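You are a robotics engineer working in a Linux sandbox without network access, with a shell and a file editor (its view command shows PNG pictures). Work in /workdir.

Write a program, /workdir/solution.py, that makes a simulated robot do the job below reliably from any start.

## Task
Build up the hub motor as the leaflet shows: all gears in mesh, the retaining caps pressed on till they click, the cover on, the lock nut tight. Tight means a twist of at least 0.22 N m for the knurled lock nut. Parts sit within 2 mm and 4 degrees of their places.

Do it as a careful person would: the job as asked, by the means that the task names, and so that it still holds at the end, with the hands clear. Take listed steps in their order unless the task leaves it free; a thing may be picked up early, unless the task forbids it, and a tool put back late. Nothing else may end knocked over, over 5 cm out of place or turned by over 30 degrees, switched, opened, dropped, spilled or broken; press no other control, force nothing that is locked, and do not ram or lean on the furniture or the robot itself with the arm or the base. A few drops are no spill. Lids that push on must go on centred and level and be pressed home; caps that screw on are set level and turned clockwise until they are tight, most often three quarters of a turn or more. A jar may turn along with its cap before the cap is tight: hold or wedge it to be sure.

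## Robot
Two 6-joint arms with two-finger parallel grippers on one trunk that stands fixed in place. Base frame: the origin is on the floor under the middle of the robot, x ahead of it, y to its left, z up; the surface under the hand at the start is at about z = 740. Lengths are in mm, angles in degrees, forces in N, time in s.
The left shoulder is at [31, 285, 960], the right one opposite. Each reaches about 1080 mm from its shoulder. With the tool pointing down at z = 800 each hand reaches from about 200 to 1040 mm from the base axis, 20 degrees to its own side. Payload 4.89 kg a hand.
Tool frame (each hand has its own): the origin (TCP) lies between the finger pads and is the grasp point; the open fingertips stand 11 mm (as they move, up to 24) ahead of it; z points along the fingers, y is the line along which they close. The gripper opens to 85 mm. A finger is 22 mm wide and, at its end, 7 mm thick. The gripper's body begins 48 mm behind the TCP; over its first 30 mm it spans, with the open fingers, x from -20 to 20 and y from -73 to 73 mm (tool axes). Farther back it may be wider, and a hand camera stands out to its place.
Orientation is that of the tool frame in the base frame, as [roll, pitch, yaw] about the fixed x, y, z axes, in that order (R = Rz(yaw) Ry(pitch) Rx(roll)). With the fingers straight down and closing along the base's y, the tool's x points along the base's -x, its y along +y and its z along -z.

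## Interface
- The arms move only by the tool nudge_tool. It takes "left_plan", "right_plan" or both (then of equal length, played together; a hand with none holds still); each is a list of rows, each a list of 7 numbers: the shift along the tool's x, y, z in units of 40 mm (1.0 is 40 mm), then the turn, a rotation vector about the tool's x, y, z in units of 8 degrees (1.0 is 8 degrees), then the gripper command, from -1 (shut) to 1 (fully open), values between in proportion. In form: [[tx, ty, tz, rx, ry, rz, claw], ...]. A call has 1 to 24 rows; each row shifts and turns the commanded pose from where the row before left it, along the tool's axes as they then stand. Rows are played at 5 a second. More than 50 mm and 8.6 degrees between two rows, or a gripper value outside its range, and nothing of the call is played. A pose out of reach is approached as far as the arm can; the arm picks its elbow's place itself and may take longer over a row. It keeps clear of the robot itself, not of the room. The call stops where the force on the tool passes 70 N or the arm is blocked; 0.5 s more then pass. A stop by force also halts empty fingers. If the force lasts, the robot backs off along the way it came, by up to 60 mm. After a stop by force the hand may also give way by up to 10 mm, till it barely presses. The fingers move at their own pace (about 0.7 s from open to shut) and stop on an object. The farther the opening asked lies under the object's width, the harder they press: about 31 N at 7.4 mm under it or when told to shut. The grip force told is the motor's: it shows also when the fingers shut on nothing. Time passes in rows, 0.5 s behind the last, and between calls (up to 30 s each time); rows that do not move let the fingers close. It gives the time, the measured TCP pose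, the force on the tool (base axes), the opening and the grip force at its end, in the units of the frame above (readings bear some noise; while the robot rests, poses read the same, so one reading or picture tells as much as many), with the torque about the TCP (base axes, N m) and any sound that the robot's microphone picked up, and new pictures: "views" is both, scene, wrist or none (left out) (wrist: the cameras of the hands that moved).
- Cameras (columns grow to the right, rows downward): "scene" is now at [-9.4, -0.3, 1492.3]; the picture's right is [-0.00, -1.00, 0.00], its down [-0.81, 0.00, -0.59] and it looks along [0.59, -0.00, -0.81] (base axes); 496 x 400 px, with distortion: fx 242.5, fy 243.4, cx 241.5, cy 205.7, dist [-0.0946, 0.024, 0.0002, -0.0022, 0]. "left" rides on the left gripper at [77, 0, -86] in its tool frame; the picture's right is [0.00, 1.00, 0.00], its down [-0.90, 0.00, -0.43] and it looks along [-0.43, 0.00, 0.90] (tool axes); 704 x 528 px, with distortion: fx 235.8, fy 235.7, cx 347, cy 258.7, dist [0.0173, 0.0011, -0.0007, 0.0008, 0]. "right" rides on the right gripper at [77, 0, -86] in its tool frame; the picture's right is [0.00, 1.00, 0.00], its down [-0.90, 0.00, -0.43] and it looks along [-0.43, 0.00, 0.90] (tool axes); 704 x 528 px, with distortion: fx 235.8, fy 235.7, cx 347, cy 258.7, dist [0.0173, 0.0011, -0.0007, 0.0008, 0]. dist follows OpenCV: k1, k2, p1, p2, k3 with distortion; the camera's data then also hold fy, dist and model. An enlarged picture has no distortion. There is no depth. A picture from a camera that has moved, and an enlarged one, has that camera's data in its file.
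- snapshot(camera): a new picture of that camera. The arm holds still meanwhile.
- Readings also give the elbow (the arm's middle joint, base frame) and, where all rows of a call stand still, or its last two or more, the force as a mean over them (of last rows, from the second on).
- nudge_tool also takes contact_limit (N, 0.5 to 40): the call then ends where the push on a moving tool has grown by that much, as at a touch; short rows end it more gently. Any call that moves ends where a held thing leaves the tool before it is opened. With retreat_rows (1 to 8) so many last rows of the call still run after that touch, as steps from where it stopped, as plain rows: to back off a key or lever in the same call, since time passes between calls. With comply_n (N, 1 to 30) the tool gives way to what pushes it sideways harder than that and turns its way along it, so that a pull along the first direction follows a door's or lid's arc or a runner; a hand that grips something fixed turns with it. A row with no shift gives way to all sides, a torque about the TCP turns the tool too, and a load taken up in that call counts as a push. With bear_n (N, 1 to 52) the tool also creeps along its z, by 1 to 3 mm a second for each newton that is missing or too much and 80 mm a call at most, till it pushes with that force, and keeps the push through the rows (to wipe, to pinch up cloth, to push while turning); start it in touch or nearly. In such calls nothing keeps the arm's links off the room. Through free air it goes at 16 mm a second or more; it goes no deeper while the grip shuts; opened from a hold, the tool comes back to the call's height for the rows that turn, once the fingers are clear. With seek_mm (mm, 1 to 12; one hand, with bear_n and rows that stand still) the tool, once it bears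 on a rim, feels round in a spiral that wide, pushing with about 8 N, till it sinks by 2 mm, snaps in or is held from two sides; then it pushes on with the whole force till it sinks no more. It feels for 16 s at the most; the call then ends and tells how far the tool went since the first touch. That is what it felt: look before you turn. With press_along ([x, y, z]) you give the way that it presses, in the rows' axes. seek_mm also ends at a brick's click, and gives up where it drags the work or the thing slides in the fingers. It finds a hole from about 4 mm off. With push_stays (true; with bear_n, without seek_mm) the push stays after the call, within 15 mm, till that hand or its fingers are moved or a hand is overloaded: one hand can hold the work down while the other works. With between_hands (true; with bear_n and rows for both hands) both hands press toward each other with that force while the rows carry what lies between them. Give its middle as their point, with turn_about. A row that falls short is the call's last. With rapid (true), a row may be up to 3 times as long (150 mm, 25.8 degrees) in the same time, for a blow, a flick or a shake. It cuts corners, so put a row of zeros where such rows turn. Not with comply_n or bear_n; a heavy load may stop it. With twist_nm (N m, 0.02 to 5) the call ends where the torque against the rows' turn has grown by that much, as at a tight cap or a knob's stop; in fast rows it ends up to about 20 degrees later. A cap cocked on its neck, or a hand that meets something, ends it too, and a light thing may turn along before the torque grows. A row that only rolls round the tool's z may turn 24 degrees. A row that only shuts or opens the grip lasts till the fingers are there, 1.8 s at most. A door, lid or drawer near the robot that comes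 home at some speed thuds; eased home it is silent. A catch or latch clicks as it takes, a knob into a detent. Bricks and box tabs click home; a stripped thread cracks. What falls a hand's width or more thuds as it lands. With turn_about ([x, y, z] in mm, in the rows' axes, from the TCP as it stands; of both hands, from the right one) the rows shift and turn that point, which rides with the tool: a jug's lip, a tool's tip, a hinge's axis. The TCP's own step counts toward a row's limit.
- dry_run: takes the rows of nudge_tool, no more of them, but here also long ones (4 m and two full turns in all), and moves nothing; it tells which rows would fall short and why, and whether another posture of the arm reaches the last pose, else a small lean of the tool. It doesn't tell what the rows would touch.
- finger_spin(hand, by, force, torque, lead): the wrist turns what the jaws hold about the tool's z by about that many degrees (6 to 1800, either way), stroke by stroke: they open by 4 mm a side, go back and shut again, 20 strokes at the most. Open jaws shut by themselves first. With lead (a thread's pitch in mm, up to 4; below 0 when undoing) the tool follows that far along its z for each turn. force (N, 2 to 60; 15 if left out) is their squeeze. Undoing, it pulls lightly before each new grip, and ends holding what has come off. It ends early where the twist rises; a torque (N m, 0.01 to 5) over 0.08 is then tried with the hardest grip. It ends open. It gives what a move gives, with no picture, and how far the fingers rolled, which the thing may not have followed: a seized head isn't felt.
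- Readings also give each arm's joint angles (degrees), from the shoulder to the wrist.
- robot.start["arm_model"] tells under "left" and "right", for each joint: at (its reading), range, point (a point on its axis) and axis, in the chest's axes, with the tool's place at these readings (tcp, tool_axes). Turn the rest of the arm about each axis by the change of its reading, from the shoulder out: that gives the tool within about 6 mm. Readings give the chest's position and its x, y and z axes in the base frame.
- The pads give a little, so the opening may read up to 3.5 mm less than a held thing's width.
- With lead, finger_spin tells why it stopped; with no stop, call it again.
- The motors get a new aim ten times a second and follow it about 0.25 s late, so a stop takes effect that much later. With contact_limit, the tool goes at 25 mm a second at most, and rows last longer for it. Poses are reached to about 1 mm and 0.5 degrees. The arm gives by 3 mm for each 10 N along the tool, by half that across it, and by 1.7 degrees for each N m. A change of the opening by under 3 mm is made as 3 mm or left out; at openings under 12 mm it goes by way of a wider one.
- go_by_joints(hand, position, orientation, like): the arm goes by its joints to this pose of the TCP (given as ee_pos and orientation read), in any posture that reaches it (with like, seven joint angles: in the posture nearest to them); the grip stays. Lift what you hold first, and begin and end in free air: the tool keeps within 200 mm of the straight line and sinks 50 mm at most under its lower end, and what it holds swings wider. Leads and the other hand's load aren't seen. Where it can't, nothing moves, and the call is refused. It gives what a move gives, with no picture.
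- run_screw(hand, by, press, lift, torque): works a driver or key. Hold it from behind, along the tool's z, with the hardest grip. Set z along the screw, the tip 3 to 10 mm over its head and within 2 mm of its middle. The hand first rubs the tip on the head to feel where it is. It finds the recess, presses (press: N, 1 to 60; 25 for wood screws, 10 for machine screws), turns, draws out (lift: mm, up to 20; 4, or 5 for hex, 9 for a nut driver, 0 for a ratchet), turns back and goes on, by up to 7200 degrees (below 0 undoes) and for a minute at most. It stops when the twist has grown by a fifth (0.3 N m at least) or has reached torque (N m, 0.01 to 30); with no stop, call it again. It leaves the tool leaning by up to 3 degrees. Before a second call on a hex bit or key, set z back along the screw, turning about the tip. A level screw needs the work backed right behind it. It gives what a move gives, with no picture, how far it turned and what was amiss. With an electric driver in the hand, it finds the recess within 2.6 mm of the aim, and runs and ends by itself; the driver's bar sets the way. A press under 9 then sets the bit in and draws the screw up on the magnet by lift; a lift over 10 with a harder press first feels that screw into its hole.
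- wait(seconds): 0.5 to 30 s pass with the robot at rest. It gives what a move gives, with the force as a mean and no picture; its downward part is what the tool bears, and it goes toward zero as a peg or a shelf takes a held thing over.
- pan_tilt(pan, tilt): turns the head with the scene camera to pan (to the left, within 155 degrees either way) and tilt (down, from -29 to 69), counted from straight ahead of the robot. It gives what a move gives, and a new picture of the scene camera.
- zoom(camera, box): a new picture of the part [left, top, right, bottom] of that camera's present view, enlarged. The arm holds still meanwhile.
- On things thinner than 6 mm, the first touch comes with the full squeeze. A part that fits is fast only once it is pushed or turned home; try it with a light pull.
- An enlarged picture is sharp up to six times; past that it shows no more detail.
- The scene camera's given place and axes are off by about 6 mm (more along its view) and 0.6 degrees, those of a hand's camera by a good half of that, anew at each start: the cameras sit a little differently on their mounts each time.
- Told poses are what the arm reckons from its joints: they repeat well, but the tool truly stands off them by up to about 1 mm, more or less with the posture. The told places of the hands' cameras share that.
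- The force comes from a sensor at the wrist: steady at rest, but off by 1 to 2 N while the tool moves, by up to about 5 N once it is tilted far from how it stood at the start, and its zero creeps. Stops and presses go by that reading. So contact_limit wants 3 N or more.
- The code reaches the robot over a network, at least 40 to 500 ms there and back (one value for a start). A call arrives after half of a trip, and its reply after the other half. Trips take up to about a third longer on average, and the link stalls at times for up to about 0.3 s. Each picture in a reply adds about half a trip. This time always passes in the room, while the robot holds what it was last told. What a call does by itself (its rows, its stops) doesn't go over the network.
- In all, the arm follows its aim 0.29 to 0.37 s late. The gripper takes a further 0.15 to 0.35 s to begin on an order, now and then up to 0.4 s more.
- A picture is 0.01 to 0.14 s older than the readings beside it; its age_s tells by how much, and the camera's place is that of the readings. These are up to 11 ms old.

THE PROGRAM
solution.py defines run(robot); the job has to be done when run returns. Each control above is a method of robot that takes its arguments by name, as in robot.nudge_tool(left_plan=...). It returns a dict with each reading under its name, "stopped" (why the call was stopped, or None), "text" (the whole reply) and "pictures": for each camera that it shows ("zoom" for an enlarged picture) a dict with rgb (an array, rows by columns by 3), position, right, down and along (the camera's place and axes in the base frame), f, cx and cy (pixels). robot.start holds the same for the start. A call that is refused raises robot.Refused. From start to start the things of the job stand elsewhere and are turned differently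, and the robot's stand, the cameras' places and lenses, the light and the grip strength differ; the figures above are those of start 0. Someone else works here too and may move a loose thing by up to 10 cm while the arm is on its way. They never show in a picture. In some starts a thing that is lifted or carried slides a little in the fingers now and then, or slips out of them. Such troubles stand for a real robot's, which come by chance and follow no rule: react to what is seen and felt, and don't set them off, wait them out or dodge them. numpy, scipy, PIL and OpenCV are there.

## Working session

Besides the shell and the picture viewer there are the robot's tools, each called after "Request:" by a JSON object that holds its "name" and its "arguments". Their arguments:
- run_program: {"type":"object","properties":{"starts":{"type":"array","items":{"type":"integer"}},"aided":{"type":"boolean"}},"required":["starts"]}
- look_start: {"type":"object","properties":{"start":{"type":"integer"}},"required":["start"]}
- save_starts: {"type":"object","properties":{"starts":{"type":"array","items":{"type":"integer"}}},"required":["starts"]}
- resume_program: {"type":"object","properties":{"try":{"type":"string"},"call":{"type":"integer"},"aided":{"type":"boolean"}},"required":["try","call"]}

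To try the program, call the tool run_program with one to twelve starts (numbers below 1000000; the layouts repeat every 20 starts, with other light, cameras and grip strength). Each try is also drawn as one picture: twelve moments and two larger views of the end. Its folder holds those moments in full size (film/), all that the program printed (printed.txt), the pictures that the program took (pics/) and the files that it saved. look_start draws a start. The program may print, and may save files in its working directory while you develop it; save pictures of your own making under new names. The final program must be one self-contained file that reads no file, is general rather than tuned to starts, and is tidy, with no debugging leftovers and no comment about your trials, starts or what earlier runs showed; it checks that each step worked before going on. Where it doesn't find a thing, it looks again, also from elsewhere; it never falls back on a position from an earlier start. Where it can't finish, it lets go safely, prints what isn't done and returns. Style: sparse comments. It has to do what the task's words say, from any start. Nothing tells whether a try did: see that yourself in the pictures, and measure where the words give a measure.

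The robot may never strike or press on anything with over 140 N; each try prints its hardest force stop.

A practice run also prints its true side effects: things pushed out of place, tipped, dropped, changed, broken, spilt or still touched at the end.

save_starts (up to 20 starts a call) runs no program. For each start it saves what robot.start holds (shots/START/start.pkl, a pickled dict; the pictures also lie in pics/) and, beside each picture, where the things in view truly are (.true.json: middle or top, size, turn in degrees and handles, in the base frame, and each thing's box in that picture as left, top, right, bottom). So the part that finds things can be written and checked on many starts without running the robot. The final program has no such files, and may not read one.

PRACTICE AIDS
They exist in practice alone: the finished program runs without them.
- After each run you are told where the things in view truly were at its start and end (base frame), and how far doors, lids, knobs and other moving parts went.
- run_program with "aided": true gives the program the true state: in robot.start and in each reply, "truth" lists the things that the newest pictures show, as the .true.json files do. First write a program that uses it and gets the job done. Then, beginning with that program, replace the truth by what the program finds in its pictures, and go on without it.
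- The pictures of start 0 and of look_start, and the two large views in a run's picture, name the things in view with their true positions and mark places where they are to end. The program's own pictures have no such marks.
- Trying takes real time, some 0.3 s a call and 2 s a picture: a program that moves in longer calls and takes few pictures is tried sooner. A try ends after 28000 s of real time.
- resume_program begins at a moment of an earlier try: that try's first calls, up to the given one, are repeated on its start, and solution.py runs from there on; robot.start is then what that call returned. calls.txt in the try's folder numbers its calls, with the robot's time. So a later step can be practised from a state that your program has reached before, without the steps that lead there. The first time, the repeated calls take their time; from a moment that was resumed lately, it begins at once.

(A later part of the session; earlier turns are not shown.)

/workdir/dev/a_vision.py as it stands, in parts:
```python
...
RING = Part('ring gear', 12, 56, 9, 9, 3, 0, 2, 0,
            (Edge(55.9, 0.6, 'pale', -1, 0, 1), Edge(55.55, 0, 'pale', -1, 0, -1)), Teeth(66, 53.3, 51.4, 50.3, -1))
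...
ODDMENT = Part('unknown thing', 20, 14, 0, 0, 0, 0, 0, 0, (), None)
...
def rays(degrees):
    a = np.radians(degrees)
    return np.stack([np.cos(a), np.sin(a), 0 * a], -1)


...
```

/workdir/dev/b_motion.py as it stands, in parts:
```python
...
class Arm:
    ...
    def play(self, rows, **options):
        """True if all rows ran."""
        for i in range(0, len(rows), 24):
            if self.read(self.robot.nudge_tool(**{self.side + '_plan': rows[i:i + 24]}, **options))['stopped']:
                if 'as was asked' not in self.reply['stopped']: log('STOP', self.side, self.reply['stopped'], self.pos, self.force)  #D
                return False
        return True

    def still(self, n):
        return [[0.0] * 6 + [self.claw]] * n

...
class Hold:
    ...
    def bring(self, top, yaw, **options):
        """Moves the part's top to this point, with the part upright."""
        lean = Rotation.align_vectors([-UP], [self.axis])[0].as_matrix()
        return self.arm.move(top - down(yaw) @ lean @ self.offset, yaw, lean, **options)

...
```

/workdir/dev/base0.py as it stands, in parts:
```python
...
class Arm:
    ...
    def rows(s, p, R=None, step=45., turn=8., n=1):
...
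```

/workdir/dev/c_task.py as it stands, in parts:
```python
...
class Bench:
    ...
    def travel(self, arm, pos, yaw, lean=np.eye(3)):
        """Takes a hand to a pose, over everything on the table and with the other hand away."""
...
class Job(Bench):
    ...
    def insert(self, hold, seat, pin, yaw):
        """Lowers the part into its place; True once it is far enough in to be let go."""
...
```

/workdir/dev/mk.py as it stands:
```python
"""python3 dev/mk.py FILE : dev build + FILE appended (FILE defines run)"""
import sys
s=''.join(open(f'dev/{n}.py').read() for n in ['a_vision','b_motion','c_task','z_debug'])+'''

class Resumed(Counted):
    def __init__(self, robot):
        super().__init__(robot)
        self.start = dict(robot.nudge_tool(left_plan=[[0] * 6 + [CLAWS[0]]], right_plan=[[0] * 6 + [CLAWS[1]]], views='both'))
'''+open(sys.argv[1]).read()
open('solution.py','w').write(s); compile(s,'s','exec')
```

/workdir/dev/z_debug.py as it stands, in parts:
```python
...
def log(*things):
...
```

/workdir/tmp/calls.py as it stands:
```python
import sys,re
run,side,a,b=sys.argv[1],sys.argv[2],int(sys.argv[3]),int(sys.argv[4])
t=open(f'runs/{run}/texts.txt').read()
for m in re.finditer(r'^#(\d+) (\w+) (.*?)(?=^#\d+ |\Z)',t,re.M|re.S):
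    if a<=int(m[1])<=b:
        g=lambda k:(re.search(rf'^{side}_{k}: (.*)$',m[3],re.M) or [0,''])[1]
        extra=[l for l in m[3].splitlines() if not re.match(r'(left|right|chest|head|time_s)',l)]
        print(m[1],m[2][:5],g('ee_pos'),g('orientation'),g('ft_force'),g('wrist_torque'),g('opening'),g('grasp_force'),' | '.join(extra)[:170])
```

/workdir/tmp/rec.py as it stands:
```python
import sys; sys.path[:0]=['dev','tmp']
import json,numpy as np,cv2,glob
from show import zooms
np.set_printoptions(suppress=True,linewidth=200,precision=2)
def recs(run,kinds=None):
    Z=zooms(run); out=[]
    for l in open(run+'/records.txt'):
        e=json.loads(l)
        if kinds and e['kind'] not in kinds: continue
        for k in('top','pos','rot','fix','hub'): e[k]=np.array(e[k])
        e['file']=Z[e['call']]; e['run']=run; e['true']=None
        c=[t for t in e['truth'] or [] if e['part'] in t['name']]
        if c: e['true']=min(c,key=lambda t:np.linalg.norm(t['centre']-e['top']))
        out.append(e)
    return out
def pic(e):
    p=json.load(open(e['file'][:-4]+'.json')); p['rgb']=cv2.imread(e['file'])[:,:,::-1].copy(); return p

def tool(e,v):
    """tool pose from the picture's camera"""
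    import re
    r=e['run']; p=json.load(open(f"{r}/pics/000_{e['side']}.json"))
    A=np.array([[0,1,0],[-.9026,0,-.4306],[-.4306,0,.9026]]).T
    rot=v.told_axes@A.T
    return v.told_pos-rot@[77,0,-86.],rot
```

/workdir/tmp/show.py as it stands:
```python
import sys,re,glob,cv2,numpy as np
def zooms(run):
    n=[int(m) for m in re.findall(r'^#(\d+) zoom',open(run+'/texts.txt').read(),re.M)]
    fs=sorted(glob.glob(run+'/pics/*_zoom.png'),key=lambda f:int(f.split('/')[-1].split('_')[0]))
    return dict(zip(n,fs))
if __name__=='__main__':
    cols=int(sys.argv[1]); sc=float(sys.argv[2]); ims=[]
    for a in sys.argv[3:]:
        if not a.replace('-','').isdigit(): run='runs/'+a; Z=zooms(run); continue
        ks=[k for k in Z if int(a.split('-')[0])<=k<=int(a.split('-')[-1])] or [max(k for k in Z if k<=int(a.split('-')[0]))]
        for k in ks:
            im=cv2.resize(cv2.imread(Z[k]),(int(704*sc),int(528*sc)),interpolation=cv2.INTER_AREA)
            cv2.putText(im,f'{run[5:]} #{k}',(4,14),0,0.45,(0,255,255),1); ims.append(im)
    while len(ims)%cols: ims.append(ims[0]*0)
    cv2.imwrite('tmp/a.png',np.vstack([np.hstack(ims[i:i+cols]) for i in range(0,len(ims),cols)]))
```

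```bash
cd /workdir; sed -i "s/\['a_vision','b_motion'/['a_vision','a2_stray','b_motion'/" dev/mk.py; cat > dev/x_faults.py <<'E'

STATE = dict(rng=None, plan={}, done=set())
RATE = 0.3


def FAULT(job, hold, where, seat=None):
    arm, part = hold.arm, hold.part
    if STATE['rng'] is None:
        STATE['rng'] = np.random.default_rng(int(abs(arm.first_pos[0] * 10 + arm.first_pos[1] * 1000)) + 1)
    rng, k = STATE['rng'], len(job.fitted)
    if k not in STATE['plan']:
        STATE['plan'][k] = rng.choice(['way', 'way', 'hub', 'hub', 'over']) if rng.random() < RATE else None
    if STATE['plan'][k] != where or k in STATE['done']:
        return
    STATE['done'].add(k)
    if where == 'way':
        others = [s for s in job.sightings if s.part is not ODDMENT and s.score > 0.6 and 20 < np.linalg.norm(s.xy - hold.top[:2]) < 260
                  and np.linalg.norm(s.xy - job.hub[:2]) > 110 + part.r and s.xy[0] < job.hub[0] + 140]
        if not others:
            return
        s = others[rng.integers(len(others))]
        xy = s.xy + rays(rng.uniform(0, 360))[:2] * (s.part.r + part.r) * np.sqrt(rng.uniform(0.05, 0.8))
        job.travel(arm, np.r_[xy + (arm.pos - hold.top)[:2], arm.table + 190], arm.yaw)
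        hold.bring(np.r_[xy, arm.table + max(27, s.part.height + 8) + part.height], arm.yaw)
        where += ' ' + s.part.name
    elif where == 'hub':
        top = hold.top
        hold.bring(np.r_[seat[:2] + (top - seat)[:2] * rng.uniform(0.05, 0.45), top[2]], arm.yaw, step=15)
    else:
        hold.bring(hold.top + rays(rng.uniform(0, 360)) * rng.uniform(0, 5), arm.yaw)
    log('FAULT', k, part.name, where, hold.top - arm.hub)
    print('F', part.name.split()[0], where.split()[0], end='; ')
    arm.claw = (part.width + (8 if part is not RING else 20)) / 42.5 - 1
    arm.play(arm.still(5))
    arm.claw = -1.0
    arm.play(arm.still(5))
E
python3 dev/mk.py dev/x_faults.py
```

```text
(no output)
```

Request:
{"name": "run_program", "arguments": {"starts": [61,62,63,64,65,66,67,68], "aided": true}}

```text
start 61: the program ran to its end; ended at 1861 s after 895 calls; force stops 0; side effects: none; picture: runs/017_start61/film.png
truly, at the start (base frame, mm): ring gear middle [479.0, 21.0, 746.0], turned -107.0 degrees; sun gear middle [600.0, 221.0, 749.0], turned 173.0 degrees; ball bearing middle [723.0, -218.0, 746.0], turned -124.0 degrees; planet gear middle [799.0, 5.0, 747.0], turned 97.0 degrees; ball bearing middle [717.0, -289.0, 746.0], turned 143.0 degrees; planet gear middle [786.0, -232.0, 747.0], turned 57.0 degrees; ball bearing middle [768.0, -385.0, 746.0], turned 19.0 degrees; planet gear middle [542.0, -203.0, 747.0], turned -110.0 degrees; side cover middle [767.0, 163.0, 760.0], turned -68.0 degrees; retaining cap middle [481.0, -274.0, 744.0], turned 79.0 degrees; retaining cap middle [497.0, -383.0, 744.0], turned -157.0 degrees; retaining cap middle [782.0, -66.0, 744.0], turned -27.0 degrees; knurled lock nut middle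 [666.0, 307.0, 746.0], turned -170.0 degrees
truly, at the end (base frame, mm): ring gear middle [656.0, -49.0, 808.0], turned -108.0 degrees; sun gear middle [656.0, -50.0, 811.0], turned 119.0 degrees; ball bearing middle [640.0, -23.0, 808.0], turned -123.0 degrees; planet gear middle [640.0, -22.0, 809.0], turned 10.0 degrees; ball bearing middle [640.0, -77.0, 808.0], turned 36.0 degrees; planet gear middle [688.0, -49.0, 809.0], turned 54.0 degrees; ball bearing middle [687.0, -50.0, 808.0], turned 20.0 degrees; planet gear middle [640.0, -77.0, 809.0], turned -111.0 degrees; side cover middle [656.0, -50.0, 825.0], turned -68.0 degrees; retaining cap middle [640.0, -22.0, 821.0], turned 80.0 degrees; retaining cap middle [640.0, -77.0, 821.0], turned 15.0 degrees; retaining cap middle [688.0, -50.0, 821.0], turned -36.0 degrees; knurled lock nut middle [656.0, -50.0, 852.0], turned 177.0 degrees
F sun hub; F ball hub; F planet way; F retaining hub; The hub motor is built up.

start 62: the program ran to its end; ended at 1290 s after 659 calls; force stops 0; side effects: none; picture: runs/017_start62/film.png
truly, at the start (base frame, mm): ring gear middle [454.0, 121.0, 746.0], turned 80.0 degrees; sun gear middle [709.0, 40.0, 749.0], turned 143.0 degrees; ball bearing middle [502.0, -344.0, 746.0], turned 32.0 degrees; planet gear middle [373.0, -150.0, 747.0], turned -4.0 degrees; ball bearing middle [681.0, -38.0, 746.0], turned -68.0 degrees; planet gear middle [473.0, -277.0, 747.0], turned 89.0 degrees; ball bearing middle [496.0, -141.0, 746.0], turned -16.0 degrees; planet gear middle [590.0, -158.0, 747.0], turned 26.0 degrees; side cover middle [746.0, 299.0, 760.0], turned -143.0 degrees; retaining cap middle [653.0, -237.0, 744.0], turned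 48.0 degrees; retaining cap middle [650.0, -136.0, 744.0], turned -108.0 degrees; retaining cap middle [697.0, -298.0, 744.0], turned -142.0 degrees; knurled lock nut middle [358.0, 244.0, 746.0], turned 20.0 degrees; leaflet middle [880.0, -58.0, 873.0], turned -89.0 degrees
truly, at the end (base frame, mm): ring gear middle [556.0, 0.0, 808.0], turned 115.0 degrees; sun gear middle [556.0, 0.0, 811.0], turned 140.0 degrees; planet gear middle [540.0, 27.0, 809.0], turned -7.0 degrees; ball bearing middle [588.0, 0.0, 808.0], turned -65.0 degrees; planet gear middle [540.0, -27.0, 809.0], turned 83.0 degrees; ball bearing middle [540.0, 27.0, 808.0], turned 20.0 degrees; planet gear middle [588.0, 0.0, 809.0], turned 82.0 degrees; side cover middle [556.0, 0.0, 825.0], turned -143.0 degrees; retaining cap middle [540.0, 27.0, 821.0], turned 43.0 degrees; retaining cap middle [587.0, 0.0, 821.0], turned -107.0 degrees; retaining cap middle [540.0, -27.0, 821.0], turned -142.0 degrees; knurled lock nut middle [556.0, 0.0, 852.0], turned 10.0 degrees; battery cell middle [541.0, -720.0, 781.0], turned -90.0 degrees; battery cell middle [591.0, -720.0, 781.0], turned -90.0 degrees; battery cell middle [541.0, -770.0, 781.0], turned -90.0 degrees; battery cell middle [591.0, -770.0, 781.0], turned -90.0 degrees
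F ball way; F planet way; F planet over; The hub motor is built up.

start 63: the program ran to its end; ended at 1649 s after 715 calls; force stops 0; side effects: none; picture: runs/017_start63/film.png
truly, at the start (base frame, mm): ring gear middle [549.0, 60.0, 746.0], turned -100.0 degrees; sun gear middle [654.0, 198.0, 749.0], turned -77.0 degrees; ball bearing middle [366.0, -86.0, 746.0], turned -148.0 degrees; planet gear middle [428.0, -31.0, 747.0], turned -67.0 degrees; ball bearing middle [515.0, -468.0, 746.0], turned -25.0 degrees; planet gear middle [680.0, -438.0, 747.0], turned -152.0 degrees; ball bearing middle [680.0, -131.0, 746.0], turned 91.0 degrees; planet gear middle [649.0, -230.0, 747.0], turned -71.0 degrees; side cover middle [375.0, 143.0, 760.0], turned -19.0 degrees; retaining cap middle [682.0, 22.0, 744.0], turned -150.0 degrees; retaining cap middle [393.0, -301.0, 744.0], turned 31.0 degrees; retaining cap middle [455.0, -223.0, 744.0], turned 20.0 degrees; knurled lock nut middle [676.0, 96.0, 746.0], turned 103.0 degrees; leaflet middle [878.0, -150.0, 873.0], turned -90.0 degrees
truly, at the end (base frame, mm): ring gear middle [556.0, -100.0, 808.0], turned -120.0 degrees; sun gear middle [556.0, -100.0, 811.0], turned -82.0 degrees; ball bearing middle [540.0, -73.0, 808.0], turned -148.0 degrees; planet gear middle [540.0, -72.0, 809.0], turned -81.0 degrees; planet gear middle [540.0, -127.0, 809.0], turned -157.0 degrees; ball bearing middle [587.0, -100.0, 808.0], turned 82.0 degrees; planet gear middle [588.0, -100.0, 809.0], turned -68.0 degrees; side cover middle [557.0, -100.0, 825.0], turned -19.0 degrees; retaining cap middle [588.0, -100.0, 821.0], turned -149.0 degrees; retaining cap middle [540.0,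 -127.0, 821.0], turned -124.0 degrees; retaining cap middle [540.0, -73.0, 821.0], turned 33.0 degrees; knurled lock nut middle [556.0, -100.0, 852.0], turned 93.0 degrees
F retaining hub; The hub motor is built up.

start 64: the program ran to its end; ended at 1096 s after 472 calls; force stops 0; side effects: none; picture: runs/017_start64/film.png
truly, at the start (base frame, mm): ring gear middle [428.0, 6.0, 746.0], turned 149.0 degrees; sun gear middle [360.0, 171.0, 749.0], turned 25.0 degrees; ball bearing middle [736.0, -159.0, 746.0], turned -44.0 degrees; planet gear middle [719.0, -4.0, 747.0], turned -66.0 degrees; ball bearing middle [639.0, -373.0, 746.0], turned -172.0 degrees; planet gear middle [681.0, -222.0, 747.0], turned 160.0 degrees; ball bearing middle [687.0, -133.0, 746.0], turned -93.0 degrees; planet gear middle [770.0, -305.0, 747.0], turned -8.0 degrees; side cover middle [717.0, 112.0, 760.0], turned -82.0 degrees; retaining cap middle [692.0, -303.0, 744.0], turned -69.0 degrees; retaining cap middle [491.0, -423.0, 744.0], turned -126.0 degrees; retaining cap middle [587.0, -241.0, 744.0], turned 103.0 degrees; knurled lock nut middle [582.0, 290.0, 746.0], turned -122.0 degrees; leaflet middle [920.0, -90.0, 873.0], turned -90.0 degrees
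truly, at the end (base frame, mm): 
F sun over; F ball hub; Not finished: no ball bearing was found that could be picked up. Still to be fitted: ball bearing, planet gear, planet gear, planet gear, retaining cap, retaining cap, retaining cap, side cover, lock nut.

start 65: the program ran to its end; ended at 1314 s after 744 calls; force stops 0; side effects: none; picture: runs/017_start65/film.png
truly, at the start (base frame, mm): ring gear middle [517.0, 60.0, 746.0], turned 151.0 degrees; sun gear middle [617.0, 190.0, 749.0], turned 60.0 degrees; ball bearing middle [757.0, -190.0, 746.0], turned 103.0 degrees; planet gear middle [680.0, -302.0, 747.0], turned -66.0 degrees; ball bearing middle [587.0, -234.0, 746.0], turned -169.0 degrees; planet gear middle [800.0, -18.0, 747.0], turned 157.0 degrees; ball bearing middle [656.0, -157.0, 746.0], turned 37.0 degrees; planet gear middle [755.0, -387.0, 747.0], turned 26.0 degrees; side cover middle [761.0, 179.0, 760.0], turned -178.0 degrees; retaining cap middle [784.0, -333.0, 744.0], turned 0.0 degrees; retaining cap middle [498.0, -343.0, 744.0], turned 119.0 degrees; retaining cap middle [555.0, -305.0, 744.0], turned -120.0 degrees; knurled lock nut middle [551.0, 217.0, 746.0], turned -129.0 degrees
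truly, at the end (base frame, mm): ring gear middle [656.0, -50.0, 808.0], turned 169.0 degrees; sun gear middle [677.0, -65.0, 811.0], turned -158.0 degrees; ball bearing middle [748.0, -177.0, 746.0], turned 98.0 degrees; planet gear middle [680.0, -302.0, 747.0], turned -66.0 degrees; ball bearing middle [587.0, -234.0, 746.0], turned -169.0 degrees; planet gear middle [800.0, -18.0, 747.0], turned 157.0 degrees; ball bearing middle [656.0, -157.0, 746.0], turned 37.0 degrees; planet gear middle [755.0, -387.0, 747.0], turned 26.0 degrees; side cover middle [761.0, 179.0, 760.0], turned -178.0 degrees; retaining cap middle [784.0, -333.0, 744.0], turned 0.0 degrees; retaining cap middle [498.0, -343.0, 744.0], turned 119.0 degrees; retaining cap middle [555.0, -305.0, 744.0], turned -120.0 degrees; knurled lock nut middle [551.0, 217.0, 746.0], turned -129.0 degrees
F sun over; Not finished: the ball bearing could not be put in. Still to be fitted: ball bearing, ball bearing, ball bearing, planet gear, planet gear, planet gear, retaining cap, retaining cap, retaining cap, side cover, lock nut.

start 66: the program ran to its end; ended at 1622 s after 776 calls; force stops 0; side effects: none; picture: runs/017_start66/film.png
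truly, at the start (base frame, mm): ring gear middle [308.0, 177.0, 746.0], turned -64.0 degrees; sun gear middle [452.0, 300.0, 749.0], turned -12.0 degrees; ball bearing middle [506.0, -88.0, 746.0], turned -66.0 degrees; planet gear middle [385.0, -204.0, 747.0], turned 24.0 degrees; ball bearing middle [613.0, -266.0, 746.0], turned -67.0 degrees; planet gear middle [709.0, -156.0, 747.0], turned -126.0 degrees; ball bearing middle [619.0, -174.0, 746.0], turned -123.0 degrees; planet gear middle [594.0, -72.0, 747.0], turned -100.0 degrees; side cover middle [751.0, 407.0, 760.0], turned -178.0 degrees; retaining cap middle [701.0, -58.0, 744.0], turned 145.0 degrees; retaining cap middle [696.0, 9.0, 744.0], turned 131.0 degrees; retaining cap middle [685.0, 168.0, 744.0], turned -2.0 degrees; knurled lock nut middle [591.0, -12.0, 746.0], turned -163.0 degrees
truly, at the end (base frame, mm): ring gear middle [556.0, 100.0, 808.0], turned -65.0 degrees; sun gear middle [556.0, 100.0, 811.0], turned -20.0 degrees; ball bearing middle [588.0, 100.0, 808.0], turned -64.0 degrees; planet gear middle [540.0, 127.0, 809.0], turned -66.0 degrees; ball bearing middle [540.0, 73.0, 808.0], turned -63.0 degrees; planet gear middle [587.0, 100.0, 809.0], turned -127.0 degrees; ball bearing middle [540.0, 127.0, 808.0], turned 39.0 degrees; planet gear middle [540.0, 73.0, 809.0], turned -83.0 degrees; side cover middle [556.0, 100.0, 825.0], turned 128.0 degrees; retaining cap middle [540.0, 73.0, 821.0], turned 146.0 degrees; retaining cap middle [540.0, 127.0, 821.0], turned 131.0 degrees; retaining cap middle [587.0, 100.0, 821.0], turned -3.0 degrees; knurled lock nut middle [556.0, 100.0, 852.0], turned 101.0 degrees; battery cell middle [541.0, -620.0, 781.0], turned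 -90.0 degrees; battery cell middle [591.0, -620.0, 781.0], turned -90.0 degrees; battery cell middle [541.0, -670.0, 781.0], turned -90.0 degrees
F ball way; F planet hub; F planet over; F side hub; The hub motor is built up.

start 67: the program ran to its end; ended at 1228 s after 653 calls; force stops 0; side effects: none; picture: runs/017_start67/film.png
truly, at the start (base frame, mm): ring gear middle [403.0, 178.0, 746.0], turned 9.0 degrees; sun gear middle [646.0, 109.0, 749.0], turned 153.0 degrees; ball bearing middle [452.0, 62.0, 746.0], turned -8.0 degrees; planet gear middle [647.0, -197.0, 747.0], turned -79.0 degrees; ball bearing middle [701.0, -292.0, 746.0], turned -122.0 degrees; planet gear middle [755.0, -228.0, 747.0], turned -101.0 degrees; ball bearing middle [721.0, -100.0, 746.0], turned 97.0 degrees; planet gear middle [452.0, -204.0, 747.0], turned 32.0 degrees; side cover middle [746.0, 231.0, 760.0], turned 74.0 degrees; retaining cap middle [447.0, -132.0, 744.0], turned 80.0 degrees; retaining cap middle [779.0, -333.0, 744.0], turned -123.0 degrees; retaining cap middle [504.0, -407.0, 744.0], turned -75.0 degrees; knurled lock nut middle [702.0, 61.0, 746.0], turned 10.0 degrees
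truly, at the end (base frame, mm): ring gear middle [606.0, -50.0, 808.0], turned 11.0 degrees; sun gear middle [606.0, -50.0, 811.0], turned 121.0 degrees; ball bearing middle [590.0, -77.0, 808.0], turned -6.0 degrees; planet gear middle [638.0, -50.0, 809.0], turned 38.0 degrees; ball bearing middle [590.0, -23.0, 808.0], turned -122.0 degrees; planet gear middle [590.0, -77.0, 809.0], turned -99.0 degrees; ball bearing middle [638.0, -50.0, 808.0], turned 99.0 degrees; planet gear middle [590.0, -22.0, 809.0], turned 36.0 degrees; side cover middle [606.0, -49.0, 825.0], turned 74.0 degrees; retaining cap middle [590.0, -22.0, 821.0], turned 83.0 degrees; retaining cap middle [638.0, -50.0, 821.0], turned -57.0 degrees; knurled lock nut middle [606.0, -50.0, 852.0], turned -12.0 degrees; battery cell middle [591.0, -770.0, 781.0], turned -90.0 degrees
F planet hub; F retaining hub; The hub motor is built up.

start 68: the program ran to its end; ended at 1822 s after 792 calls; force stops 0; side effects: none; picture: runs/017_start68/film.png
truly, at the start (base frame, mm): ring gear middle [440.0, 208.0, 746.0], turned 108.0 degrees; sun gear middle [496.0, 375.0, 749.0], turned 16.0 degrees; ball bearing middle [588.0, -247.0, 746.0], turned -122.0 degrees; planet gear middle [643.0, -158.0, 747.0], turned 99.0 degrees; ball bearing middle [790.0, -285.0, 746.0], turned 165.0 degrees; planet gear middle [717.0, -68.0, 747.0], turned -99.0 degrees; ball bearing middle [629.0, -98.0, 746.0], turned -34.0 degrees; planet gear middle [692.0, 81.0, 747.0], turned 82.0 degrees; side cover middle [667.0, 243.0, 760.0], turned -105.0 degrees; retaining cap middle [495.0, -111.0, 744.0], turned 58.0 degrees; retaining cap middle [540.0, -162.0, 744.0], turned -148.0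 degrees; retaining cap middle [570.0, -101.0, 744.0], turned 72.0 degrees; knurled lock nut middle [650.0, 375.0, 746.0], turned 85.0 degrees
truly, at the end (base frame, mm): ring gear middle [556.0, 50.0, 808.0], turned -5.0 degrees; sun gear middle [556.0, 50.0, 811.0], turned 20.0 degrees; ball bearing middle [540.0, 23.0, 808.0], turned -125.0 degrees; planet gear middle [541.0, 23.0, 809.0], turned -37.0 degrees; ball bearing middle [588.0, 50.0, 808.0], turned 158.0 degrees; planet gear middle [541.0, 77.0, 809.0], turned 81.0 degrees; ball bearing middle [540.0, 77.0, 808.0], turned -39.0 degrees; planet gear middle [588.0, 50.0, 809.0], turned 82.0 degrees; side cover middle [556.0, 50.0, 825.0], turned -105.0 degrees; retaining cap middle [540.0, 77.0, 821.0], turned 57.0 degrees; retaining cap middle [540.0, 23.0, 821.0], turned -149.0 degrees; retaining cap middle [588.0, 50.0, 821.0], turned 73.0 degrees; knurled lock nut middle [556.0, 50.0, 852.0], turned 75.0 degrees; battery cell middle [541.0, -670.0, 781.0], turned -90.0 degrees; battery cell middle [591.0, -670.0, 781.0], turned -90.0 degrees; battery cell middle [541.0, -720.0, 781.0], turned -90.0 degrees
F ring hub; F planet way; F planet way; The hub motor is built up.
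```

```bash
cd /workdir; cat > tmp/rlog.sh <<'E'
for f in runs/$1/log.txt; do echo "== $f"; grep -E 'FAULT|LOST|stray|MISSED|NOT THERE|PUT|STUCK|STOP' $f | grep -v 'held thing left' | sed -E 's/ t[0-9]+ / /; s/(\.[0-9])[0-9]/\1/g; s/ (gear|bearing)//; s/retaining //' | grep -v -E '^#[0-9]+ (LOST [a-z]+ .*\[|NOT THERE)' | cut -c1-150 | head -${2:-30}; done
E
bash tmp/rlog.sh '017_*' 22
```

```text
== runs/017_start61/log.txt
#119 FAULT 1 sun hub [-4.4 25.6 82.7]
#133 stray sun [-4.3 26.1] [23.9 21.3 8.2] [0.1 0.0 0.9] 0.7 true [0.8 1.2 0.8] tilt 180
#133 stray grasp 5.5 [685.1 -27.2 829.9] 21.7 15 6.5
#137 stray grip [4.0 2.0 14.2] 39.5 [0.8 0.9 1.2]
#149 stray sun [-4.3 26.1] [24.3 22.2 8.0] [0.1 -0.0 0.9] 0.7 true [0.4 0.4 1. ] tilt 180
#149 stray grasp 6.0 [680.6 -28.3 830.4] -122.1 0 -0.5
#154 stray grip [-0.0 0.3 5.9] 39.9 [0.2 -0.2 0.3]
#166 stray sun [-4.3 26.1] [24.4 21.3 8.0] [0.1 0.0 0.9] 0.7 true [0.3 1.3 0.9] tilt 180
#166 stray grasp 5.4 [683.1 -24.6 829.8] 61.7 15 7.9
#170 stray grip [1.1 2.0 8.6] 39.5 [0.3 0.2 2.2]
#183 stray sun [-4.3 26.1] [27.3 26.9 12.9] [-0.1 -0.5 0.8] 0.5 true [-2.6 -4.3 -3.9] tilt 180
#183 stray grasp 4.5 [678.2 -32.3 832.6] -121.9 30 -2.0
#189 stray grip [-0.7 0.3 1.5] 29.3 [-2.2 -0.8 4.6]
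#194 stray laid [0.4 -0.7 5.6] [-0.2 0.4 0.5] [-0.0 0.0 0.9]
#207 stray sun [-241.1 63.3] [-232.1 68.5 -54.3] [0.1 0.0 0.9] 0.8 None
#301 STOP right stopped in row 5 (right hand): it sank and bears again, or is held from two sides; the commanded pose is now the measured one [640.6 -
#330 FAULT 4 ball hub [-7.2 -50.2 40.5]
#345 stray ball [-7.2 -50.2] [-7.5 -50.0 18.7] [0.0 0.0 1.0] 0.7 true [ 0.3  1.6 -0.8] tilt 0
#345 stray grasp -0.5 [653.0 -103.7 840.3] 145.0 -15 -14.5
#350 stray grip [1.0 -1.0 -0.8] 22.0 [1.4 -0.2 -1.2]
#355 stray laid [-0.1 0.8 0.9] [0.5 0.6 0.3] [0.0 -0.0 1.0]
#368 stray ball [-241.7 64.9] [-241.2 64.7 -57.0] [0.0 0.0 1.0] 0.7 true [-0.2  0.3  0.2] tilt 0
== runs/017_start62/log.txt
#126 stray sun [149.3 38.8] [153.2 39.9 -53.9] [-0.1 -0.0 0.9] 0.8 true [ 0.  -0.3  0.6] tilt 0
#204 FAULT 3 ball way planet gear [35.5 -179.4 -21.8]
#218 stray ball [35.5 -179.6] [39.2 -210.2 -56.0] [-0.0 -0.0 1.0] 0.7 true [-0.1  0.3 -0. ] tilt 180
#303 FAULT 5 planet way cap [99.7 -250.6 -21.2]
#317 stray planet [99.6 -250.6] [100.4 -260.6 -50.4] [0.2 -0.2 0.9] 0.8 true [0.7 0.7 0.4] tilt 18
#317 stray grasp -1.5 [659.6 -265.2 772.1] -53.4 15 -4.8
#324 stray grip [0.0 0.3 -0.5] 39.2 [0.7 -0.2 0.5]
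#330 stray laid [0.6 0.7 1.6] [-0.7 0.0 1.3] [0.0 -0.0 1.0]
#341 stray planet [0.7 -209.3] [1.3 -209.7 -56.3] [-0.0 0.0 1.0] 0.8 true [-1.2  0.8  1.2] tilt 0
#445 FAULT 7 planet over [-15.9 -26.7 39.3]
== runs/017_start63/log.txt
#451 FAULT 10 cap hub [-39.4 -54.0 37.0]
#466 stray cap [-39.5 -54.0] [-15.2 -27.0 7.7] [0.1 0.3 0.9] 0.4 true [ 0.1 53.1 11. ] tilt 0
#475 stray cap [0.0 0.0] [-14.8 28.9 10.9] [-0.1 -0.2 0.9] 0.4 true [-0.3 -2.8  7.8] tilt 0
#548 stray cap [-154.8 -112.5] [-153.4 -112.2 -57.4] [0.0 -0.0 1.0] 0.8 true [ 1.3 -0.7 -0.9] tilt 180
#548 stray grasp 16.4 [397.7 -209.8 765.7] -19.9 -30 55.0
#555 stray grip [0.0 -0.4 0.6] 26.1 [-1.4 1.0 3.4]
#561 stray laid [0.4 0.6 3.4] [-2.7 1.6 2.0] [-1.0 0.0 -0.0]
#573 stray cap [-53.9 -202.1] [-53.9 -204.3 -49.1] [1.0 -0.0 -0.0] 0.7 true [ 0.8 -0.5 -0.1] tilt 90
#573 stray grasp 0.9 [495.3 -303.2 773.0] -2.1 -15 55.0
#579 stray grip [0.9 0.2 -0.8] 25.5 [-1.8 -0.7 1.4]
#585 stray laid [0.2 -0.4 2.6] [-3.1 1.8 3.0] [-0.3 -0.0 0.9]
#597 stray cap [-54.1 -203.3] [-53.7 -203.4 -58.1] [0.1 0.0 0.9] 0.8 true [ 1.6 -0.4 -0.2] tilt 0
== runs/017_start64/log.txt
#123 FAULT 1 sun over [-1.2 -3.5 78.8]
#149 stray sun [-3.3 -3.3] [-16.9 -28.5 9.0] [0.0 0.0 1.0] 0.7 true [-1.8 -0.  -0.3] tilt 180
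#149 stray grasp 3.2 [594.2 -72.8 831.7] 60.5 0 -2.0
#154 stray grip [-0.1 0.3 1.0] 29.6 [-0.2 0.1 0.6]
#159 stray laid [-0.1 0.2 -0.0] [-0.4 -0.7 0.2] [0.0 -0.0 1.0]
#172 stray sun [-200.8 54.4] [-202.7 53.8 -54.6] [0.1 0.0 0.9] 0.8 None
#261 FAULT 3 ball hub [-10.5 38.6 41.8]
#275 stray ball [-10.6 38.7] [16.0 17.3 11.2] [0.6 0.7 -0.0] 0.5 None
#275 stray grasp 10.5 [620.4 -36.6 833.6] 47.2 -15 55.0
#279 stray grip [-2.3 -3.0 12.8] 31.6 [0.0 -0.5 0.7]
#292 stray ball [-10.6 38.7] [-48.9 -22.8 1.6] [-0.8 -0.4 0.3] 0.3 None
#301 stray ball [0.0 0.0] [46.1 17.9 5.1] [0.9 0.3 0.0] 0.3 None
#371 stray ball [0.0 0.0] [46.0 18.2 4.6] [0.9 0.3 0.0] 0.3 None
#380 stray ball [61.1 -68.8] [33.0 2.1 14.1] [-0.0 -0.6 0.7] 0.3 None
#389 stray ball [-70.5 -57.0] [-24.2 -44.1 7.6] [0.4 0.8 -0.0] 0.3 None
#398 stray ball [-68.3 60.3] [-18.9 25.8 1.2] [0.4 -0.0 0.9] 0.3 None
#407 stray ball [163.2 -256.3] [163.6 -255.8 -56.1] [-0.0 0.0 1.0] 0.3 None
#416 stray ball [-23.8 339.2] [-23.3 339.0 -57.4] [0.1 -0.1 0.9] 0.3 None
#425 stray ball [-117.5 -374.8] [-114.3 -374.1 -53.8] [0.5 -0.2 0.7] 0.3 None
#434 stray ball [74.5 -172.5] [75.0 -172.9 -55.9] [0.0 0.0 1.0] 0.3 None
#443 stray ball [113.2 44.9] [57.6 24.6 3.3] [0.9 0.3 -0.0] 0.3 None
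#452 stray ball [84.5 -250.0] [74.8 -172.5 -49.5] [-0.3 0.5 0.7] 0.3 None
== runs/017_start65/log.txt
#121 FAULT 1 sun over [4.5 -1.4 79.0]
#158 STOP right stopped in row 5 (right hand): it sank and bears again, or is held from two sides; the commanded pose is now the measured one [686.4 -
#166 STOP right stopped in row 5 (right hand): it sank and bears again, or is held from two sides; the commanded pose is now the measured one [686.8 -
#175 STOP right stopped in row 5 (right hand): it sank and bears again, or is held from two sides; the commanded pose is now the measured one [686.4 -
#183 STOP right stopped in row 5 (right hand): it sank and bears again, or is held from two sides; the commanded pose is now the measured one [686.5 -
#185 PUT BACK
#218 STOP right stopped in row 5 (right hand): it sank and bears again, or is held from two sides; the commanded pose is now the measured one [686.1 -
#227 STOP right stopped in row 5 (right hand): it sank and bears again, or is held from two sides; the commanded pose is now the measured one [685.6 -
#235 STOP right stopped in row 5 (right hand): it sank and bears again, or is held from two sides; the commanded pose is now the measured one [686.0 -
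#244 STOP right stopped in row 5 (right hand): it sank and bears again, or is held from two sides; the commanded pose is now the measured one [686.3 -
#246 PUT BACK
#263 stray ball [101.2 -140.7] [91.0 -125.7 -55.4] [-0.0 0.0 1.0] 0.7 true [ 0.6  0.9 -0.7] tilt 0
#287 STOP right stopped in row 5 (right hand): it sank and bears again, or is held from two sides; the commanded pose is now the measured one [686.3 -
#295 STOP right stopped in row 5 (right hand): it sank and bears again, or is held from two sides; the commanded pose is now the measured one [686.0 -
#303 STOP right stopped in row 5 (right hand): it sank and bears again, or is held from two sides; the commanded pose is now the measured one [686.4 -
#311 STOP right stopped in row 5 (right hand): it sank and bears again, or is held from two sides; the commanded pose is now the measured one [686.5 -
#313 PUT BACK
#346 STOP right stopped in row 5 (right hand): it sank and bears again, or is held from two sides; the commanded pose is now the measured one [686.8 -
#355 STOP right stopped in row 5 (right hand): it sank and bears again, or is held from two sides; the commanded pose is now the measured one [686.5 -
#364 STOP right stopped in row 5 (right hand): it sank and bears again, or is held from two sides; the commanded pose is now the measured one [687.1 -
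#372 STOP right stopped in row 5 (right hand): it sank and bears again, or is held from two sides; the commanded pose is now the measured one [686.4 -
#374 PUT BACK
== runs/017_start66/log.txt
#182 FAULT 3 ball way cap [122.3 -96.9 -22.8]
#197 stray ball [122.6 -96.9] [123.4 -97.6 -51.8] [-0.4 -0.1 0.9] 0.7 true [0.3 0.5 1.3] tilt 28
#197 stray grasp 1.0 [678.9 2.5 770.0] -159.7 0 -25.7
#205 stray grip [-1.3 -1.0 -0.1] 21.8 [0.3 0.4 1.0]
#211 stray laid [0.2 -0.0 1.2] [0.5 0.2 -1.5] [0.0 -0.0 1.0]
#222 stray ball [54.9 202.9] [55.0 203.8 -55.3] [0.0 0.0 1.0] 0.7 true [ 0.7  0.  -0.1] tilt 0
#311 FAULT 5 planet hub [49.3 -22.5 42.0]
#326 stray planet [49.6 -22.5] [33.8 -1.2 4.0] [-0.5 0.2 0.8] 0.4 true [152.9   5.2 -58.5] tilt 0
#335 stray planet [0.3 0.1] [-19.6 28.1 3.5] [0.4 -0.2 0.8] 0.5 true [206.4 -24.2 -58. ] tilt 0
#403 FAULT 6 planet over [-14.4 31.0 39.0]
#428 stray planet [-14.2 31.2] [-13.5 33.7 17.8] [-0.0 -0.0 1.0] 0.7 true [ 0.3 -0.8  2.7] tilt 2
#428 stray grasp 0.2 [541.6 133.6 840.5] 87.0 0 4.2
#434 stray grip [-0.5 -1.7 0.7] 38.5 [1.0 0.9 0.4]
#439 stray laid [0.1 0.5 -0.4] [1.0 0.6 -0.2] [-0.0 0.0 1.0]
#450 stray planet [54.8 203.4] [52.4 204.2 -55.7] [0.0 0.0 1.0] 0.8 true [ 1.2 -0.3  1.2] tilt 0
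#659 FAULT 11 side cover hub [10.0 17.4 104.3]
#672 stray side cover [10.4 17.6] [27.6 32.5 21.0] [0.4 0.4 0.7] 0.5 true [ 1.  -0.6  0.5] tilt 41
#672 stray grasp -0.3 [594.1 144.9 847.6] 48.0 30 -10.3
#678 stray grip [-0.2 1.0 -0.0] 35.1 [0.9 0.4 2.0]
#682 stray laid [1.1 -0.3 0.1] [1.4 0.7 -3.1] [-0.0 -0.0 1.0]
#693 stray side cover [55.5 202.9] [55.6 204.0 -41.1] [0.0 0.0 1.0] 0.6 true [ 1.1 -0.2 -0.3] tilt 0
== runs/017_start67/log.txt
#275 FAULT 5 planet hub [52.4 -26.2 41.2]
#289 stray planet [52.5 -26.2] [98.2 -60.9 -55.0] [0.2 0.0 0.9] 0.8 true [ 1.8  0.5 -0. ] tilt 180
#423 FAULT 8 cap hub [38.4 -9.3 36.8]
#437 stray cap [38.5 -9.3] [43.7 -16.8 16.5] [0.1 -0.1 0.9] 0.5 true [-0.7  1.5  1.4] tilt 8
#437 stray grasp 1.1 [653.5 -77.1 836.9] -68.2 30 17.7
#443 stray grip [-0.0 -0.3 1.5] 25.5 [-0.7 -0.6 0.4]
#448 stray laid [-0.3 -0.5 -0.4] [-0.6 0.1 1.7] [0.0 0.0 1.0]
#459 stray cap [-0.3 -250.4] [-2.3 -251.1 -58.6] [0.0 -0.1 0.9] 0.7 true [0.4 0.8 0.6] tilt 0
== runs/017_start68/log.txt
#72 FAULT 0 ring hub [-36.0 49.7 75.5]
#87 stray ring [-36.0 49.8] [-45.2 60.1 -18.2] [-0.4 0.5 0.6] 0.7 true [0.6 0.6 1.2] tilt 49
#87 stray grasp 0.8 [532.8 158.5 798.6] 139.4 45 -3.2
#92 stray grip [-0.1 -0.4 -0.1] 8.5 [0.5 0.5 1.1]
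#93 LOST stray
#105 stray ring [-44.7 60.0] [-35.5 49.6 0.0] [-0.3 0.5 0.7] 0.6 true [-0.1  2.1 -5.1] tilt 38
#105 stray grasp 3.8 [467.7 90.2 820.2] -69.2 -30 7.3
#111 stray grip [-0.2 -0.6 0.1] 0.0 [0.6 0.0 0.6]
#123 stray ring [-44.7 60.0] [-46.0 54.9 -15.8] [-0.4 0.6 0.6] 0.7 true [ 0.5  0.8 -0.3] tilt 51
#123 stray grasp 3.3 [528.8 156.4 796.1] 138.9 45 -4.4
#128 stray grip [0.7 0.1 -0.5] 0.0 [0.7 1.4 2.0]
#141 stray ring [-44.7 60.0] [-40.9 70.1 -20.2] [-0.3 0.6 0.7] 0.7 true [0.3 1.5 1.1] tilt 45
#141 stray grasp 0.9 [545.8 162.4 800.0] 132.6 30 -12.7
#146 stray grip [-0.4 0.0 -1.2] 8.5 [-1.5 1.0 0.8]
#150 LOST stray
#161 stray ring [-104.7 182.0] [-114.9 182.9 -57.4] [-0.0 0.0 1.0] 0.8 true [0.3 0.8 1.3] tilt 0
#404 FAULT 6 planet way cap [-42.6 -150.9 -20.7]
#418 stray planet [-42.6 -150.9] [-40.5 -150.9 -47.7] [0.3 0.2 0.9] 0.8 true [ 0.1  1.9 -2.2] tilt 18
#418 stray grasp -1.7 [520.5 -98.4 774.6] 37.0 15 -9.3
#424 stray grip [-0.0 -0.9 0.3] 38.7 [-0.2 -1.8 -0.2]
#430 stray laid [-0.1 0.4 3.6] [0.6 -0.3 -1.1] [0.0 0.0 1.0]
#442 stray planet [-163.4 -43.7] [-161.7 -44.0 -58.5] [-0.0 0.0 1.0] 0.8 true [0.1 0.8 3.4] tilt 0
```

```bash
cd /workdir; cat > tmp/showd.py <<'E'
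import sys
sys.path.insert(0,'tmp')
from rec import *
run=sys.argv[1]; calls=[int(a) for a in sys.argv[2:]]
es=recs('runs/'+run,('drop',)); rows=[]
for c in calls:
    g=[e for e in es if e['call']<=c][-4:]
    rows.append(np.hstack([cv2.resize(cv2.imread(e['file'])[44:484,132:572],(400,400)) for e in g]))
cv2.imwrite('tmp/a.png',np.vstack(rows))
E
python3 tmp/showd.py 017_start64 275 292; python3 tmp/calls.py 017_start64 right 276 284 | cut -c1-150; python3 tmp/calls.py 017_start64 left 276 284 | cut -c1-150
```

```text
276 nudge [645.3, -28.1, 1000.2] [179.8, 0.0, -18.9] [-0.7, -0.3, 0.2] [0.04, -0.11, 0.0] 31.6 0.0 
277 nudge [614.9, -41.6, 930.1] [179.7, 15.2, -133.2] [-0.4, 0.2, 0.0] [-0.03, -0.06, 0.0] 31.6 0.0 
278 nudge [615.4, -42.7, 861.8] [179.7, 15.2, -133.2] [-0.5, -0.1, 0.4] [0.0, -0.08, -0.01] 31.6 0.1 
279 nudge [618.1, -39.7, 846.5] [179.8, 15.1, -132.7] [0.0, -0.5, 0.7] [0.07, -0.02, 0.02] 31.6 0.0 stopped in row 11 (right hand): the force on the t
280 nudge [618.0, -39.7, 846.5] [179.7, 15.2, -132.7] [-0.1, 0.0, 0.4] [0.01, -0.06, 0.01] 31.6 0.1 
281 nudge [615.0, -42.6, 862.3] [179.7, 15.2, -132.7] [-0.3, 0.1, -0.8] [-0.01, -0.07, -0.02] 31.6 0.0 
282 nudge [615.1, -42.7, 930.3] [179.8, 15.2, -132.7] [-0.1, -0.6, -0.4] [0.08, -0.05, 0.02] 31.6 0.0 
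283 nudge [613.7, 35.2, 1000.6] [179.9, 0.1, 70.7] [-0.8, -0.2, -0.4] [0.03, -0.11, -0.01] 31.6 0.1 
284 nudge [613.7, 35.1, 1000.6] [179.9, 0.1, 70.7] [-0.8, -0.7, -0.2] [0.1, -0.12, -0.01] 31.6 0.0 
276 nudge [450.5, 449.9, 1060.9] [180.0, 0.1, -180.0] [0.6, 0.4, -0.1] [-0.06, 0.08, -0.02] 15.2 0.1 
277 nudge [450.5, 449.9, 1060.9] [180.0, 0.1, -180.0] [0.7, 0.6, 0.1] [-0.1, 0.13, -0.01] 15.2 0.0 
278 nudge [450.5, 449.9, 1060.9] [180.0, 0.1, -180.0] [0.5, 0.7, 0.1] [-0.11, 0.09, -0.02] 15.2 0.1 
279 nudge [450.5, 449.9, 1060.9] [180.0, 0.1, -180.0] [0.9, 0.5, 0.0] [-0.09, 0.15, -0.01] 15.2 0.0 stopped in row 11 (right hand): the force on the t
280 nudge [450.5, 449.9, 1060.9] [180.0, 0.1, -180.0] [0.9, 0.6, -0.2] [-0.1, 0.16, -0.01] 15.2 0.1 
281 nudge [450.5, 449.9, 1060.9] [180.0, 0.1, -180.0] [0.7, 0.5, -0.1] [-0.08, 0.13, -0.01] 15.2 0.1 
282 nudge [450.6, 449.9, 1060.9] [180.0, 0.1, -180.0] [0.9, 0.6, -0.3] [-0.08, 0.13, 0.0] 15.2 0.1 
283 nudge [450.5, 449.9, 1060.9] [180.0, 0.1, -180.0] [0.7, 0.3, -0.3] [-0.06, 0.09, -0.01] 15.2 0.1 
284 nudge [450.5, 449.9, 1060.9] [180.0, 0.1, -180.0] [0.6, 0.3, -0.4] [-0.06, 0.08, -0.01] 15.2 0.1 
```

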